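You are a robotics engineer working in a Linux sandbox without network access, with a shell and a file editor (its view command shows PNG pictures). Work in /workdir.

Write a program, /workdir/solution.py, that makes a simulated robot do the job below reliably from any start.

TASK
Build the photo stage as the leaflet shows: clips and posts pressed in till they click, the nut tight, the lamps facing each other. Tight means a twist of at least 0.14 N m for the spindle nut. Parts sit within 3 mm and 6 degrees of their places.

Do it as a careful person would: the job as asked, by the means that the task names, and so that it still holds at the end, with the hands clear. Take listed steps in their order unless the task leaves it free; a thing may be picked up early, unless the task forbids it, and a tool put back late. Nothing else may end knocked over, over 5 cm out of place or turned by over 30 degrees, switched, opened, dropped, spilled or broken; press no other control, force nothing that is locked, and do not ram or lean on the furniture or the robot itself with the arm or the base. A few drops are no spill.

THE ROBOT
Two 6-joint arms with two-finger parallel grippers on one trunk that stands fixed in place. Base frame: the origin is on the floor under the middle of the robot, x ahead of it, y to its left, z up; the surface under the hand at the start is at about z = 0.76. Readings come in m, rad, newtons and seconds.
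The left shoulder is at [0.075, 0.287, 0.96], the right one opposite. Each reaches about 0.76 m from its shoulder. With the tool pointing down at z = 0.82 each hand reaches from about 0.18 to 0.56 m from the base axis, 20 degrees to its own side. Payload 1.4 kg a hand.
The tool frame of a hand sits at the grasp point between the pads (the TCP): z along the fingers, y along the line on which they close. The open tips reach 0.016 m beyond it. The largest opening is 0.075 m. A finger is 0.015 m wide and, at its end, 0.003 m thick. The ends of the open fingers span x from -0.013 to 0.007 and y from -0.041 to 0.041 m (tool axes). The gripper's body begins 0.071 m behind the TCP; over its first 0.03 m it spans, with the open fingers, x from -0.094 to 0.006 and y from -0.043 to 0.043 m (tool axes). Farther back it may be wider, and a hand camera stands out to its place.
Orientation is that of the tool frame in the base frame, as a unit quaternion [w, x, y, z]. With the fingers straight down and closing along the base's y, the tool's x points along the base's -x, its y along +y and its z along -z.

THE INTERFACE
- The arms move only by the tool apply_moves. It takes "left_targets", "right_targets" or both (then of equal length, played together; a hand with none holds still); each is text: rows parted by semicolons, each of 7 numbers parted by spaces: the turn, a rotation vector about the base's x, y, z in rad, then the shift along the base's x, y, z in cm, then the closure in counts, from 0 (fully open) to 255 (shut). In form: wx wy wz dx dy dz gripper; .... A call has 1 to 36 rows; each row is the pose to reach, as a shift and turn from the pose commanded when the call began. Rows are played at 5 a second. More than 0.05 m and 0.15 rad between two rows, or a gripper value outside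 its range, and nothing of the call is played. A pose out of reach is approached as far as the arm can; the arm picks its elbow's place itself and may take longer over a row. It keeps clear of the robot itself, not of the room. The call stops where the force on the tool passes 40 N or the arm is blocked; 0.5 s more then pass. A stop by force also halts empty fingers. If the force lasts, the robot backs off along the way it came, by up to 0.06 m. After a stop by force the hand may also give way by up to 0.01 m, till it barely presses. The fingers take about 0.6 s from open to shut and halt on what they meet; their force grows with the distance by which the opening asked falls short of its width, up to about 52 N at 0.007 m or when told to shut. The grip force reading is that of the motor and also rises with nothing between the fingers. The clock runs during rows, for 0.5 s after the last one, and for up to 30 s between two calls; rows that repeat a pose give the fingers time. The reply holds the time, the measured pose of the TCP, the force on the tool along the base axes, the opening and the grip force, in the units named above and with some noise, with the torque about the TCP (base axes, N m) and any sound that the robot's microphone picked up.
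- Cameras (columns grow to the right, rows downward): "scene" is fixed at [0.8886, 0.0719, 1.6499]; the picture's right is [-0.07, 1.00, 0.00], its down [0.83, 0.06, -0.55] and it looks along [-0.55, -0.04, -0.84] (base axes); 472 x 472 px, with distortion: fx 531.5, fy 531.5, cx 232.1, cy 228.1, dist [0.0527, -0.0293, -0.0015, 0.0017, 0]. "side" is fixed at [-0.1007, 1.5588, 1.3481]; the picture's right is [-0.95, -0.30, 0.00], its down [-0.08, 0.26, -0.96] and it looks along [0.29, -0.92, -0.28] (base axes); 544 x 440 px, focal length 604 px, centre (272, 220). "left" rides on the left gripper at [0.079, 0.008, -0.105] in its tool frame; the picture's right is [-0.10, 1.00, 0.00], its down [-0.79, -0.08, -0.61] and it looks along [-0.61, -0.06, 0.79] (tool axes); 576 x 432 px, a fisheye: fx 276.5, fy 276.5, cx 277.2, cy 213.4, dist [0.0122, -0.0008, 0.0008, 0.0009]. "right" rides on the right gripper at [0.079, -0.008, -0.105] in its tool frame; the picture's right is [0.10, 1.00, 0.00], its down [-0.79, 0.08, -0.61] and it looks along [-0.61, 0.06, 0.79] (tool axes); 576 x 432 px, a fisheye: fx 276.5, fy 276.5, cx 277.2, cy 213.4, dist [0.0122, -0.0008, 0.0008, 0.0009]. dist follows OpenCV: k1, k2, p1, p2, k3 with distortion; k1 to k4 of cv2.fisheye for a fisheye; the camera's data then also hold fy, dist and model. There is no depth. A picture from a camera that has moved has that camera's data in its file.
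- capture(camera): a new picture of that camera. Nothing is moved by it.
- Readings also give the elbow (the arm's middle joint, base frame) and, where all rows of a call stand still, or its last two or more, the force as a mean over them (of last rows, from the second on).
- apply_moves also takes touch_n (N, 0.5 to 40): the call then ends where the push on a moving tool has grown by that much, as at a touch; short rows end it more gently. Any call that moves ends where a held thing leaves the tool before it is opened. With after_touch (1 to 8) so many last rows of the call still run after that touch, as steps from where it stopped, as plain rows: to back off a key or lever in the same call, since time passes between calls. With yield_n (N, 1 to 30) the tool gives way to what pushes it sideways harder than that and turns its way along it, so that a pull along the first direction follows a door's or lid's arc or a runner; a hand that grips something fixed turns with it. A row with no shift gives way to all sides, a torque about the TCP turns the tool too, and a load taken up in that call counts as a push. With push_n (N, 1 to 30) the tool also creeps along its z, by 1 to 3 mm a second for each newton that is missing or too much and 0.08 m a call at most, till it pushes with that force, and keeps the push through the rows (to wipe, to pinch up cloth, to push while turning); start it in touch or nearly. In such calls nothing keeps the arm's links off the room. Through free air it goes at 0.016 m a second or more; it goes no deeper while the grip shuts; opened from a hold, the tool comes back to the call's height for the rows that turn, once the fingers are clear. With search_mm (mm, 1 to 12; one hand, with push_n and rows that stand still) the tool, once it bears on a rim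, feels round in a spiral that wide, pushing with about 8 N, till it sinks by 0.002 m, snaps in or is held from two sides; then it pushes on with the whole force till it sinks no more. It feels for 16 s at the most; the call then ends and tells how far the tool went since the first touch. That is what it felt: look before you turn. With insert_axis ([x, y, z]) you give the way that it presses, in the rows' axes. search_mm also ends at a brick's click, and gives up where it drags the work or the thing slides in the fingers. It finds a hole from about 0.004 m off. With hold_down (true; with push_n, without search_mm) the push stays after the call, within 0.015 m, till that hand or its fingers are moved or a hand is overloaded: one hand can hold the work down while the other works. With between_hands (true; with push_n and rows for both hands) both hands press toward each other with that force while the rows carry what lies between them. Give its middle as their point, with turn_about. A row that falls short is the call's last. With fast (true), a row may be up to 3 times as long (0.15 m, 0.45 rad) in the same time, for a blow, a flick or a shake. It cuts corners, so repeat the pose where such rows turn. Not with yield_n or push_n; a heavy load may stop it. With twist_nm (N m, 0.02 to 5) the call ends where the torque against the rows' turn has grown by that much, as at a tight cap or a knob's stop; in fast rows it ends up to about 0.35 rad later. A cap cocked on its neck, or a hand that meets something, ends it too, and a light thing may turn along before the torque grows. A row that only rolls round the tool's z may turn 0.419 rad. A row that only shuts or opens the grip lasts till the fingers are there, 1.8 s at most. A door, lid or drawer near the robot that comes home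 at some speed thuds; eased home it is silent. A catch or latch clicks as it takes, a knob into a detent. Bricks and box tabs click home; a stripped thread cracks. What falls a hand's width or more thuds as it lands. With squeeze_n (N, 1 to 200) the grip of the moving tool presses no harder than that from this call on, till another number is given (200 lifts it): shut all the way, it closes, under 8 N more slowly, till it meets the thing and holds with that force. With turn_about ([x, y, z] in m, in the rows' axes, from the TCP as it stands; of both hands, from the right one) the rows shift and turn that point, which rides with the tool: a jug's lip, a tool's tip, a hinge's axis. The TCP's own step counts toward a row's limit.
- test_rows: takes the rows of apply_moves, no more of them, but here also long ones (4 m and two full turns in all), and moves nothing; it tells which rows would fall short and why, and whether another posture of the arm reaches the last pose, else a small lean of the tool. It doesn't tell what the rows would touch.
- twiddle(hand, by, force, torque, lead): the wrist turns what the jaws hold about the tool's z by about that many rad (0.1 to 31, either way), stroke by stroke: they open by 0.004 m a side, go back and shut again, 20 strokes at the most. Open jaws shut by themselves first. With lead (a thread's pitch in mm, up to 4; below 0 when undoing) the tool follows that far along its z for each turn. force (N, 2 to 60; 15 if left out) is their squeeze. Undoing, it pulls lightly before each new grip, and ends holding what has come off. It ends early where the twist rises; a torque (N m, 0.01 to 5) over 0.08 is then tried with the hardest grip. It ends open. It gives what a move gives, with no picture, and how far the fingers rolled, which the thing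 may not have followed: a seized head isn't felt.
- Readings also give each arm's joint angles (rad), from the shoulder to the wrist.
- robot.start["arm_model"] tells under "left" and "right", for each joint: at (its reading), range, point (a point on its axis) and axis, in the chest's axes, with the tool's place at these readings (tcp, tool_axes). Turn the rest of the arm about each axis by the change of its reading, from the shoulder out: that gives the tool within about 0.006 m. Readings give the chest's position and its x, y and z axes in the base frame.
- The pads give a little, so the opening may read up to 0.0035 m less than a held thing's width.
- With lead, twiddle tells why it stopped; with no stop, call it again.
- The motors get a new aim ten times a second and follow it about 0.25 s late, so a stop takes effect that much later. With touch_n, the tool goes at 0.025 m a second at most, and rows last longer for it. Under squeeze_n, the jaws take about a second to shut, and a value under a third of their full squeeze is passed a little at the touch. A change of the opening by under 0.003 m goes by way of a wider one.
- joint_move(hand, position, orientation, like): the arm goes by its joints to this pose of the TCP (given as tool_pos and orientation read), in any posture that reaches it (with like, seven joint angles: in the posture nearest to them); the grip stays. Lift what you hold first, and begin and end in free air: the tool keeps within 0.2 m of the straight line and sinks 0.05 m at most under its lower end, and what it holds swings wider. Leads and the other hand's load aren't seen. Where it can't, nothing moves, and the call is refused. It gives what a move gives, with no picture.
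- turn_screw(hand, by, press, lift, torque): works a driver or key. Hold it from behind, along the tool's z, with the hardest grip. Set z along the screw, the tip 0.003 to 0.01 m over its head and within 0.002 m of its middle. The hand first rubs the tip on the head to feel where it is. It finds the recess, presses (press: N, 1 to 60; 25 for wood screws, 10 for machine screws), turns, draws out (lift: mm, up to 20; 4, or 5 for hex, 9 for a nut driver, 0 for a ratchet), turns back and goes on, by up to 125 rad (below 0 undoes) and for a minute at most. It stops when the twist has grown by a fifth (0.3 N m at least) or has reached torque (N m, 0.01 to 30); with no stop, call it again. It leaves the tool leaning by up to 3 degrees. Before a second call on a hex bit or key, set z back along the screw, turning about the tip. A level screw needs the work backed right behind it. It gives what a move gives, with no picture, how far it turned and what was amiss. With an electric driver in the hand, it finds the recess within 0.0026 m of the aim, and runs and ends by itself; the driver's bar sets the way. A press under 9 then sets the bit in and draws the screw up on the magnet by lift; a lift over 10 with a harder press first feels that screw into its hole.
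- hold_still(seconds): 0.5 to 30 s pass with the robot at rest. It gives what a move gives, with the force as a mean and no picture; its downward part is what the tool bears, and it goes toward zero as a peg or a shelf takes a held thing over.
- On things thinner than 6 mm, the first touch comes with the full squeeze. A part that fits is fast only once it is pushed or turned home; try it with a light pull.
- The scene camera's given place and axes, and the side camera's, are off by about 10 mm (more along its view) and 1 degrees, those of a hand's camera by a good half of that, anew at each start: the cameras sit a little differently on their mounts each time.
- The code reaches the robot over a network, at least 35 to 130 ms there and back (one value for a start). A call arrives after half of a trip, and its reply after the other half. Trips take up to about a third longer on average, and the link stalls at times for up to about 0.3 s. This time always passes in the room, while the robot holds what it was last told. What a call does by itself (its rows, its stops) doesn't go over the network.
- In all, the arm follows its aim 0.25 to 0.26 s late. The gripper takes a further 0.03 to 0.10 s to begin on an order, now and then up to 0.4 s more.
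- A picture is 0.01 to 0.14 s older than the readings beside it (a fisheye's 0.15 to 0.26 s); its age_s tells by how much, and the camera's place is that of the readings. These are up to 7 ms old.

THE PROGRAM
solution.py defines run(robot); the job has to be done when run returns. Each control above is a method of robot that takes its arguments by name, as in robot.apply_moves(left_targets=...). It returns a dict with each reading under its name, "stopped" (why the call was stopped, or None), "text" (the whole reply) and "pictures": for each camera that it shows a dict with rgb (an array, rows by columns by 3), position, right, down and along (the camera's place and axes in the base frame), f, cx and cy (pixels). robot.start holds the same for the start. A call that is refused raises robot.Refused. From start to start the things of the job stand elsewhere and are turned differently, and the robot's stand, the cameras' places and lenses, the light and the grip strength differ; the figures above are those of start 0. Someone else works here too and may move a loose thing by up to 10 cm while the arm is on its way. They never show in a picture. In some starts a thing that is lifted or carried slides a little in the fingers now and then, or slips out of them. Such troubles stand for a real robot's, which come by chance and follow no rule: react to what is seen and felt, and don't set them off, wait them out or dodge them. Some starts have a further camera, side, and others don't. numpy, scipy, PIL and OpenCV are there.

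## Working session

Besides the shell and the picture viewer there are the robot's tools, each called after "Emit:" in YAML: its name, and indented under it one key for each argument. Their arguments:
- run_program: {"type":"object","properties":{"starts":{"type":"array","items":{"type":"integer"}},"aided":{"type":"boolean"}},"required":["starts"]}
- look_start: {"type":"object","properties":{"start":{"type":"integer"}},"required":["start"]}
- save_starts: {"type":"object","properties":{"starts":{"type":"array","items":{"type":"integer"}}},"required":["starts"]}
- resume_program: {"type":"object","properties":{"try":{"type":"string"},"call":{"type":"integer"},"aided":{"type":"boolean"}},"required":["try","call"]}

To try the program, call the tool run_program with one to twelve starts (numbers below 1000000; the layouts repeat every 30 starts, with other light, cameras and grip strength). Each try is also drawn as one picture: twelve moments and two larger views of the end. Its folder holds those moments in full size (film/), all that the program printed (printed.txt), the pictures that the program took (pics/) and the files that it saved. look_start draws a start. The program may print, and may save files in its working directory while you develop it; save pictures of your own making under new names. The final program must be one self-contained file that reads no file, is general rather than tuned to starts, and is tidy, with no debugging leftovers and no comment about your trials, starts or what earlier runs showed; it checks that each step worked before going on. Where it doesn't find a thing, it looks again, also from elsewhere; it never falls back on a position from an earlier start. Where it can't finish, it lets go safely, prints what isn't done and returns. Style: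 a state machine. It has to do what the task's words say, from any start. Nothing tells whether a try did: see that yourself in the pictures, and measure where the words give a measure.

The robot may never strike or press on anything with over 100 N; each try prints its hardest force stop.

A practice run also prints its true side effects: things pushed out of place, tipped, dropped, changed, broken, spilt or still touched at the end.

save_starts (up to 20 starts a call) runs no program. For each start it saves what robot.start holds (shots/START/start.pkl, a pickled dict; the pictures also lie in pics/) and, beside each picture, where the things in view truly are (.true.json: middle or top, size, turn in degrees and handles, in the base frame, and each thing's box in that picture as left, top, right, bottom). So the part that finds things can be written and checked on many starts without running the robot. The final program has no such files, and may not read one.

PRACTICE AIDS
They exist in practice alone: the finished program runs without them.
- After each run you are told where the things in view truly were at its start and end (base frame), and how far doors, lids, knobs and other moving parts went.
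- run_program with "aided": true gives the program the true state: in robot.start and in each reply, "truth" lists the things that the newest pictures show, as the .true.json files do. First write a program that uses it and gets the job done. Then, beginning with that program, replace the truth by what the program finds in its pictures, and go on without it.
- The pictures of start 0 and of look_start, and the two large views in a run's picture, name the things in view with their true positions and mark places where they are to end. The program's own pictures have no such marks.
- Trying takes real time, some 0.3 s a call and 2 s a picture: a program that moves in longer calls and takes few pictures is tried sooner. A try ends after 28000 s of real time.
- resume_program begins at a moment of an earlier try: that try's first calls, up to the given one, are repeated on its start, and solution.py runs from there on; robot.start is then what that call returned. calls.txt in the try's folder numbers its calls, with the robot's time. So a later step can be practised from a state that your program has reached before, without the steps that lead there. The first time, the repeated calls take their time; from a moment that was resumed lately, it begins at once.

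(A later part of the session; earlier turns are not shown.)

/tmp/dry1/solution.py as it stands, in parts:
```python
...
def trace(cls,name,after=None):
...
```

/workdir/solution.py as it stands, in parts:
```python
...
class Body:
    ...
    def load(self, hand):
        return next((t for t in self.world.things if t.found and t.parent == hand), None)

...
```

```bash
cd /workdir; cp solution.py /tmp/final_solution.py; ls runs | tr '\n' ' '; cat > y6.py <<'E'
import pickle,glob,os,sys
for f in sorted(glob.glob('/workdir/runs/*/log.pkl')):
    try: L=pickle.load(open(f,'rb'))
    except Exception as e: continue
    out=[]
    for e in L:
        r=e.get('reply') if isinstance(e,dict) else None
        for t in (r or {}).get('truth') or []:
            if t.get('name')=='spindle nut' and .82<t['centre'][2]<.8235:
                v=(t['centre'][2],t.get('foot_top_z'),t.get('yaw'))
                if not out or out[-1][1]!=v: out.append((e.get('n'),v))
    if out: print(f.split('/')[-2],out[-7:])
E
timeout 200 python y6.py | cut -c1-420 | tail -25
```

```text
002_start1 004_start0 005_start0 006_start2 006_start3 006_start7 006_start9 007_start2 007_start28 007_start7 007_start9 008_start2 008_start7 009_start14 009_start19 009_start2 009_start21 009_start28 009_start7 010_start7 011_start1 011_start13 011_start17 011_start18 011_start22 011_start24 011_start25 011_start26 011_start4 011_start5 011_start8 011_start9 012_start0 012_start2 012_start22 012_start3 012_start4 012_start5 013_start24 014_start11 014_start12 014_start13 014_start16 014_start19 014_start21 014_start24 014_start26 014_start29 014_start8 015_start10 015_start13 015_start15 015_start19 015_start20 015_start23 015_start27 015_start28 015_start6 015_start7 016_start15 016_start21 016_start23 016_start7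 017_start31 017_start35 017_start39 017_start44 017_start47 017_start48 017_start52 017_start54 017_start55 017_start56 018_start47 020_start60 020_start62 020_start63 020_start64 020_start68 020_start81 020_start83 020_start84 020_start85 020_start89 021_start100 021_start101 021_start102 021_start103 021_start104 021_start105 021_start106 021_start107 021_start98 021_start99 014_start21 [(311, (0.822, [0.816, 0.828], 67.0)), (354, (0.822, [0.816, 0.828], -178.0)), (363, (0.821, [0.815, 0.827], 178.0))]
014_start24 [(553, (0.823, [0.817, 0.829], -165.0)), (605, (0.822, [0.816, 0.828], -58.0)), (673, (0.821, [0.815, 0.827], 121.0))]
014_start26 [(352, (0.822, [0.816, 0.828], -89.0)), (400, (0.821, [0.815, 0.827], -4.0))]
014_start29 [(306, (0.822, [0.816, 0.828], 159.0)), (348, (0.822, [0.816, 0.828], -115.0)), (359, (0.821, [0.815, 0.827], -123.0))]
014_start8 [(333, (0.822, [0.816, 0.828], -65.0)), (374, (0.822, [0.816, 0.828], 42.0)), (385, (0.821, [0.815, 0.827], 33.0))]
015_start10 [(302, (0.823, [0.817, 0.829], 31.0)), (348, (0.822, [0.816, 0.828], 82.0)), (360, (0.821, [0.815, 0.827], 75.0)), (730, (0.821, [0.815, 0.827], 74.0))]
015_start13 [(319, (0.822, [0.816, 0.828], 5.0)), (371, (0.822, [0.816, 0.828], 88.0))]
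015_start15 [(294, (0.822, [0.816, 0.828], -65.0)), (343, (0.821, [0.815, 0.827], 53.0)), (352, (0.821, [0.815, 0.827], 50.0))]
015_start19 [(294, (0.823, [0.817, 0.829], 52.0)), (337, (0.822, [0.816, 0.828], 102.0)), (346, (0.822, [0.816, 0.828], 96.0))]
015_start20 [(369, (0.822, [0.816, 0.828], 35.0)), (410, (0.822, [0.816, 0.828], -159.0)), (421, (0.821, [0.815, 0.827], -165.0))]
015_start23 [(334, (0.822, [0.816, 0.828], 173.0)), (387, (0.821, [0.815, 0.827], -51.0))]
015_start27 [(335, (0.822, [0.816, 0.828], 168.0)), (380, (0.821, [0.815, 0.827], -77.0))]
015_start28 [(307, (0.822, [0.816, 0.828], 179.0)), (357, (0.821, [0.815, 0.827], -73.0)), (367, (0.821, [0.815, 0.827], -75.0)), (503, (0.821, [0.815, 0.827], -74.0)), (546, (0.821, [0.815, 0.827], -75.0))]
015_start6 [(313, (0.822, [0.816, 0.828], -4.0)), (359, (0.821, [0.815, 0.827], 120.0))]
015_start7 [(323, (0.822, [0.816, 0.828], 149.0)), (373, (0.821, [0.815, 0.827], -128.0)), (384, (0.821, [0.815, 0.827], -129.0))]
017_start31 [(303, (0.822, [0.816, 0.828], -76.0)), (347, (0.822, [0.816, 0.828], 23.0)), (357, (0.822, [0.816, 0.828], 17.0)), (805, (0.822, [0.815, 0.828], 17.0)), (807, (0.822, [0.816, 0.828], 17.0))]
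017_start35 [(294, (0.822, [0.816, 0.828], -84.0)), (345, (0.821, [0.815, 0.827], 15.0)), (355, (0.821, [0.815, 0.827], 14.0))]
017_start39 [(334, (0.822, [0.816, 0.828], -136.0)), (381, (0.821, [0.815, 0.827], -21.0)), (394, (0.821, [0.815, 0.827], -23.0))]
017_start44 [(323, (0.822, [0.816, 0.828], -10.0)), (366, (0.822, [0.816, 0.828], 83.0)), (376, (0.821, [0.815, 0.827], 80.0))]
017_start47 [(316, (0.822, [0.816, 0.828], 169.0)), (355, (0.822, [0.816, 0.828], -80.0)), (371, (0.821, [0.815, 0.827], -88.0))]
017_start48 [(310, (0.823, [0.817, 0.829], 42.0)), (365, (0.821, [0.815, 0.827], 107.0))]
017_start52 [(323, (0.822, [0.816, 0.828], -118.0)), (358, (0.821, [0.815, 0.827], 78.0))]
017_start55 [(315, (0.822, [0.816, 0.828], -80.0)), (354, (0.822, [0.816, 0.828], 75.0)), (369, (0.821, [0.815, 0.827], 63.0))]
017_start56 [(317, (0.822, [0.816, 0.828], 2.0)), (366, (0.821, [0.815, 0.827], 119.0)), (377, (0.821, [0.815, 0.827], 118.0))]
018_start47 [(5, (0.821, [0.815, 0.827], -88.0))]
```

View /workdir/runs/021_start103/film.png

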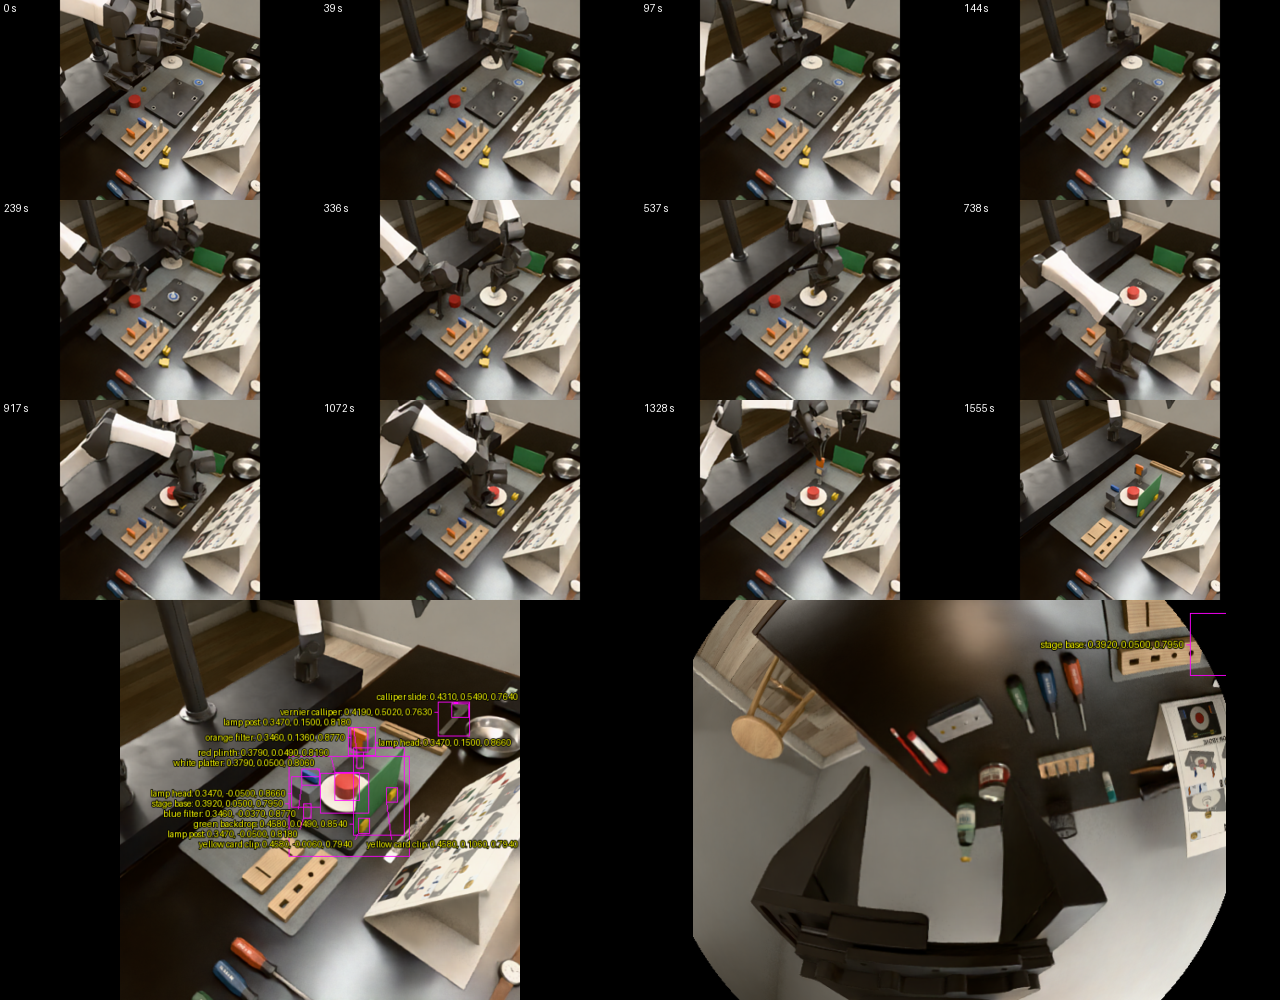

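```bash
cd /workdir; for r in 015_start13 015_start19 017_start31 017_start35 017_start44; do echo $r; grep " stroke \| tighten " runs/$r/trace.txt | tail -4 | sed 's/(left.*) ->/->/;s/(right.*) ->/->/' | cut -c1-150; done
python - <<'E'
import pickle,numpy as np,re
for r in '015_start13 015_start19 017_start31 017_start35'.split():
    L=pickle.load(open(f'/workdir/runs/{r}/log.pkl','rb'))
    l=[l for l in open(f'/workdir/runs/{r}/trace.txt') if ' tighten ' in l][-1]; n=int(l.split()[0]); h=l.split('->')[1].split()[0]
    print(r,[e['reply'][h+'_ft_torque'][2] for e in L if n-32<e.get('n',0)<=n and h+'_ft_torque' in (e.get('reply') or {})])
import cv2,glob
ims=[]
for n in range(98,108):
    im=cv2.imread(sorted(glob.glob(f'/workdir/runs/021_start{n}/film/*.png'))[-1]); im=cv2.resize(im,(400,400)); cv2.putText(im,str(n),(5,20),0,.7,(0,255,255),2); ims.append(im)
cv2.imwrite('/workdir/v/ends.png',np.vstack([np.hstack(ims[:5]),np.hstack(ims[5:])]))
E
cmp solution.py runs/021_start107/solution.py && echo same
```

```text
015_start13
360 781   [331] stroke -> (2.85,0.03555) 
367 796   [361] stroke -> (0.15,0.03665) 
382 814   [371] stroke -> (0.15,0.03317) 
383 816 [219] tighten (spindle nut) -> left 
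015_start19
302 664   [294] stroke -> (2.75,0.01364) 
333 707   [303] stroke -> (2.55,0.03164) 
343 723   [337] stroke -> (0.15,0.03808) 
344 725 [201] tighten (spindle nut) -> left 
017_start31
309 663   [303] stroke -> (1.7,0.01202) 
343 708   [310] stroke -> (2.85,0.02815) 
354 726   [347] stroke -> (0.15,0.03342) 
355 728 [210] tighten (spindle nut) -> left 
017_start35
331 699   [301] stroke -> (2.85,0.03455) 
341 718   [332] stroke -> (0.15,0.03533) 
352 731   [345] stroke -> (0.15,0.05797) 
353 733 [195] tighten (spindle nut) -> left 
017_start44
330 700   [323] stroke -> (1.8,0.01144) 
362 743   [331] stroke -> (2.7,0.02994) 
373 761   [366] stroke -> (0.15,0.03213) 
374 763 [225] tighten (spindle nut) -> left 
015_start13 [0.1, 0.21, 0.2, 0.23, 0.28, 0.32, 0.27, -0.01, 0.02, -0.01, -0.04, -0.18, -0.08, 0.26, -0.02, -0.02, -0.03, -0.03, -0.02, -0.02, 0.01, 0.02, -0.04, 0.02, -0.03, -0.04, 0.19, 0.28, -0.02, -0.03, 0.02]
015_start19 [0.07, 0.04, 0.07, 0.06, 0.06, 0.05, 0.02, 0.04, 0.04, 0.03, 0.03, 0.13, 0.17, 0.16, 0.15, 0.2, 0.2, 0.19, 0.2, -0.01, 0.01, -0.01, -0.01, -0.03, 0.0, 0.09, 0.11, 0.31, -0.01, 0.0, 0.0]
017_start31 [0.08, 0.05, 0.03, 0.05, 0.04, 0.02, 0.08, 0.05, 0.1, 0.15, 0.22, 0.26, 0.23, 0.15, 0.17, 0.21, 0.19, 0.24, 0.0, -0.05, 0.0, -0.08, -0.04, 0.03, 0.02, 0.04, 0.09, 0.31, 0.02, -0.05, -0.03]
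017_start35 [0.13, 0.21, 0.2, 0.22, 0.22, 0.25, 0.28, 0.25, 0.05, 0.01, -0.05, 0.02, 0.03, 0.01, 0.04, 0.11, 0.14, 0.31, -0.02, 0.01, -0.02, -0.02, -0.06, 0.04, -0.04, 0.01, -0.02, 0.54, 0.01, -0.05, -0.04]
same
```

View /workdir/v/ends.png

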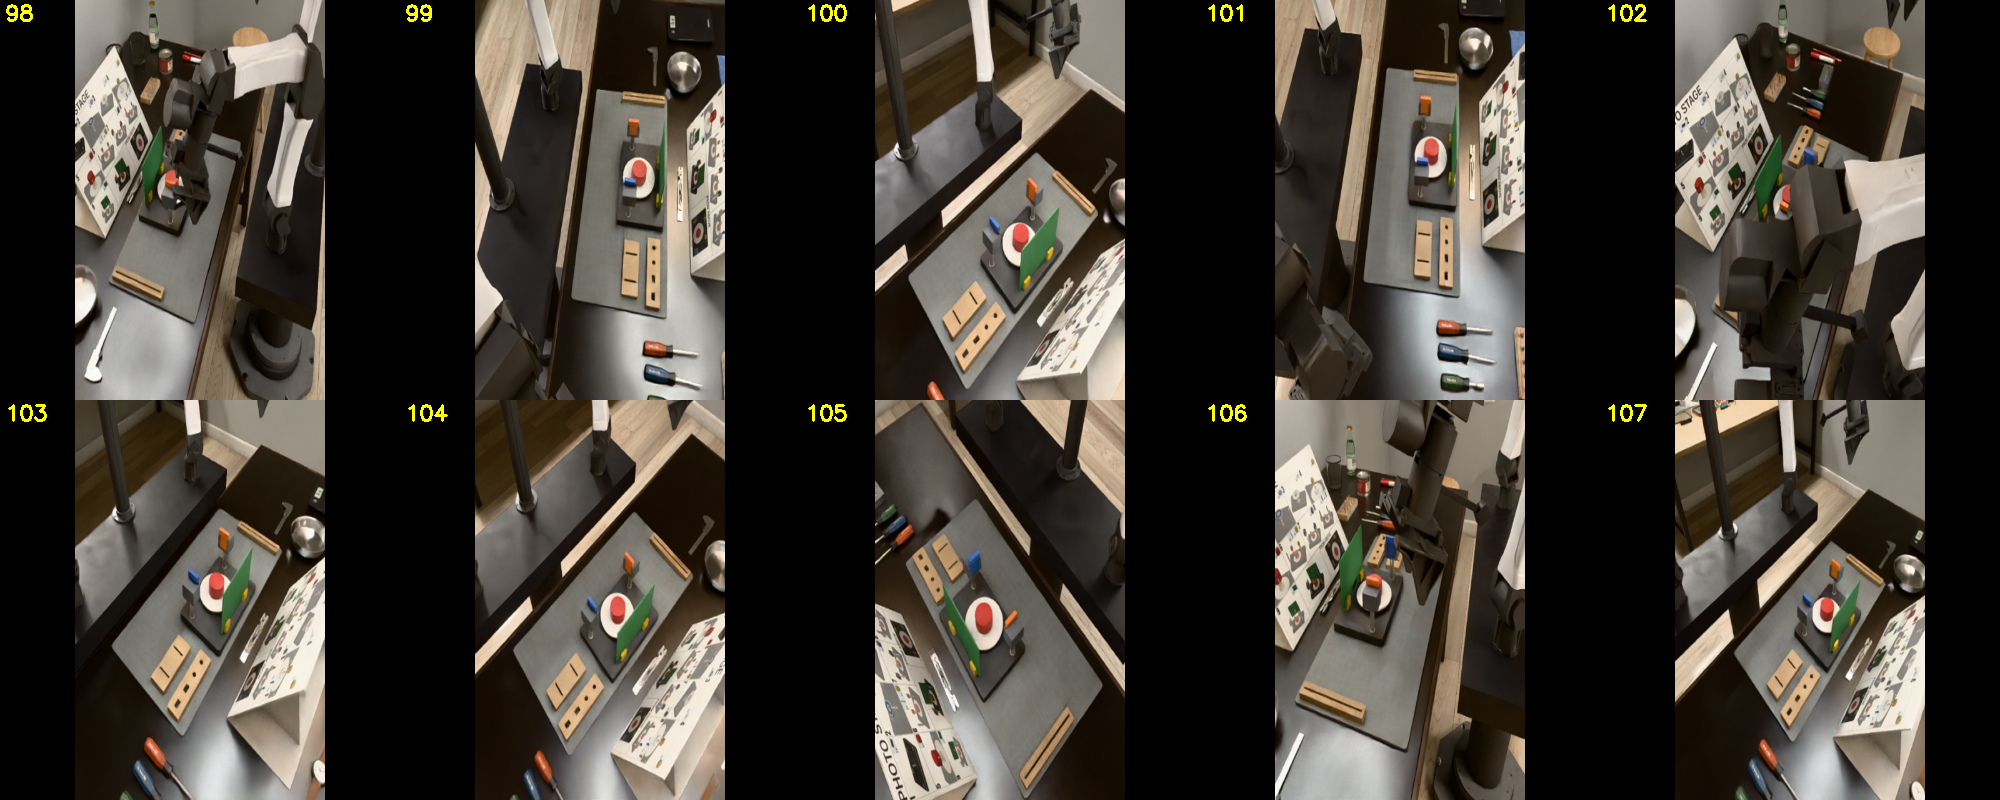

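```bash
cd /workdir; cmp solution.py runs/021_start107/solution.py && cmp solution.py runs/021_start98/solution.py && echo "same as tested"; python -c "import solution; print(callable(solution.run))"; grep -c "open(\|pickle\|truth" solution.py; tail -n 5 runs/021_start*/printed.txt
```

```text
same as tested
True
0
==> runs/021_start100/printed.txt <==
the photo stage is built

==> runs/021_start101/printed.txt <==
the photo stage is built

==> runs/021_start102/printed.txt <==
the photo stage is built

==> runs/021_start103/printed.txt <==
platter: the platter has swung round in the fingers
the photo stage is built

==> runs/021_start104/printed.txt <==
bearing ring: the ring is not where it was
the photo stage is built

==> runs/021_start105/printed.txt <==
left lamp: the lamp is not where it was
left lamp: the lamp is not where it was
the photo stage is built

==> runs/021_start106/printed.txt <==
platter: the platter is not where it was
the photo stage is built

==> runs/021_start107/printed.txt <==
the photo stage is built

==> runs/021_start98/printed.txt <==
the photo stage is built

==> runs/021_start99/printed.txt <==
the photo stage is built
```

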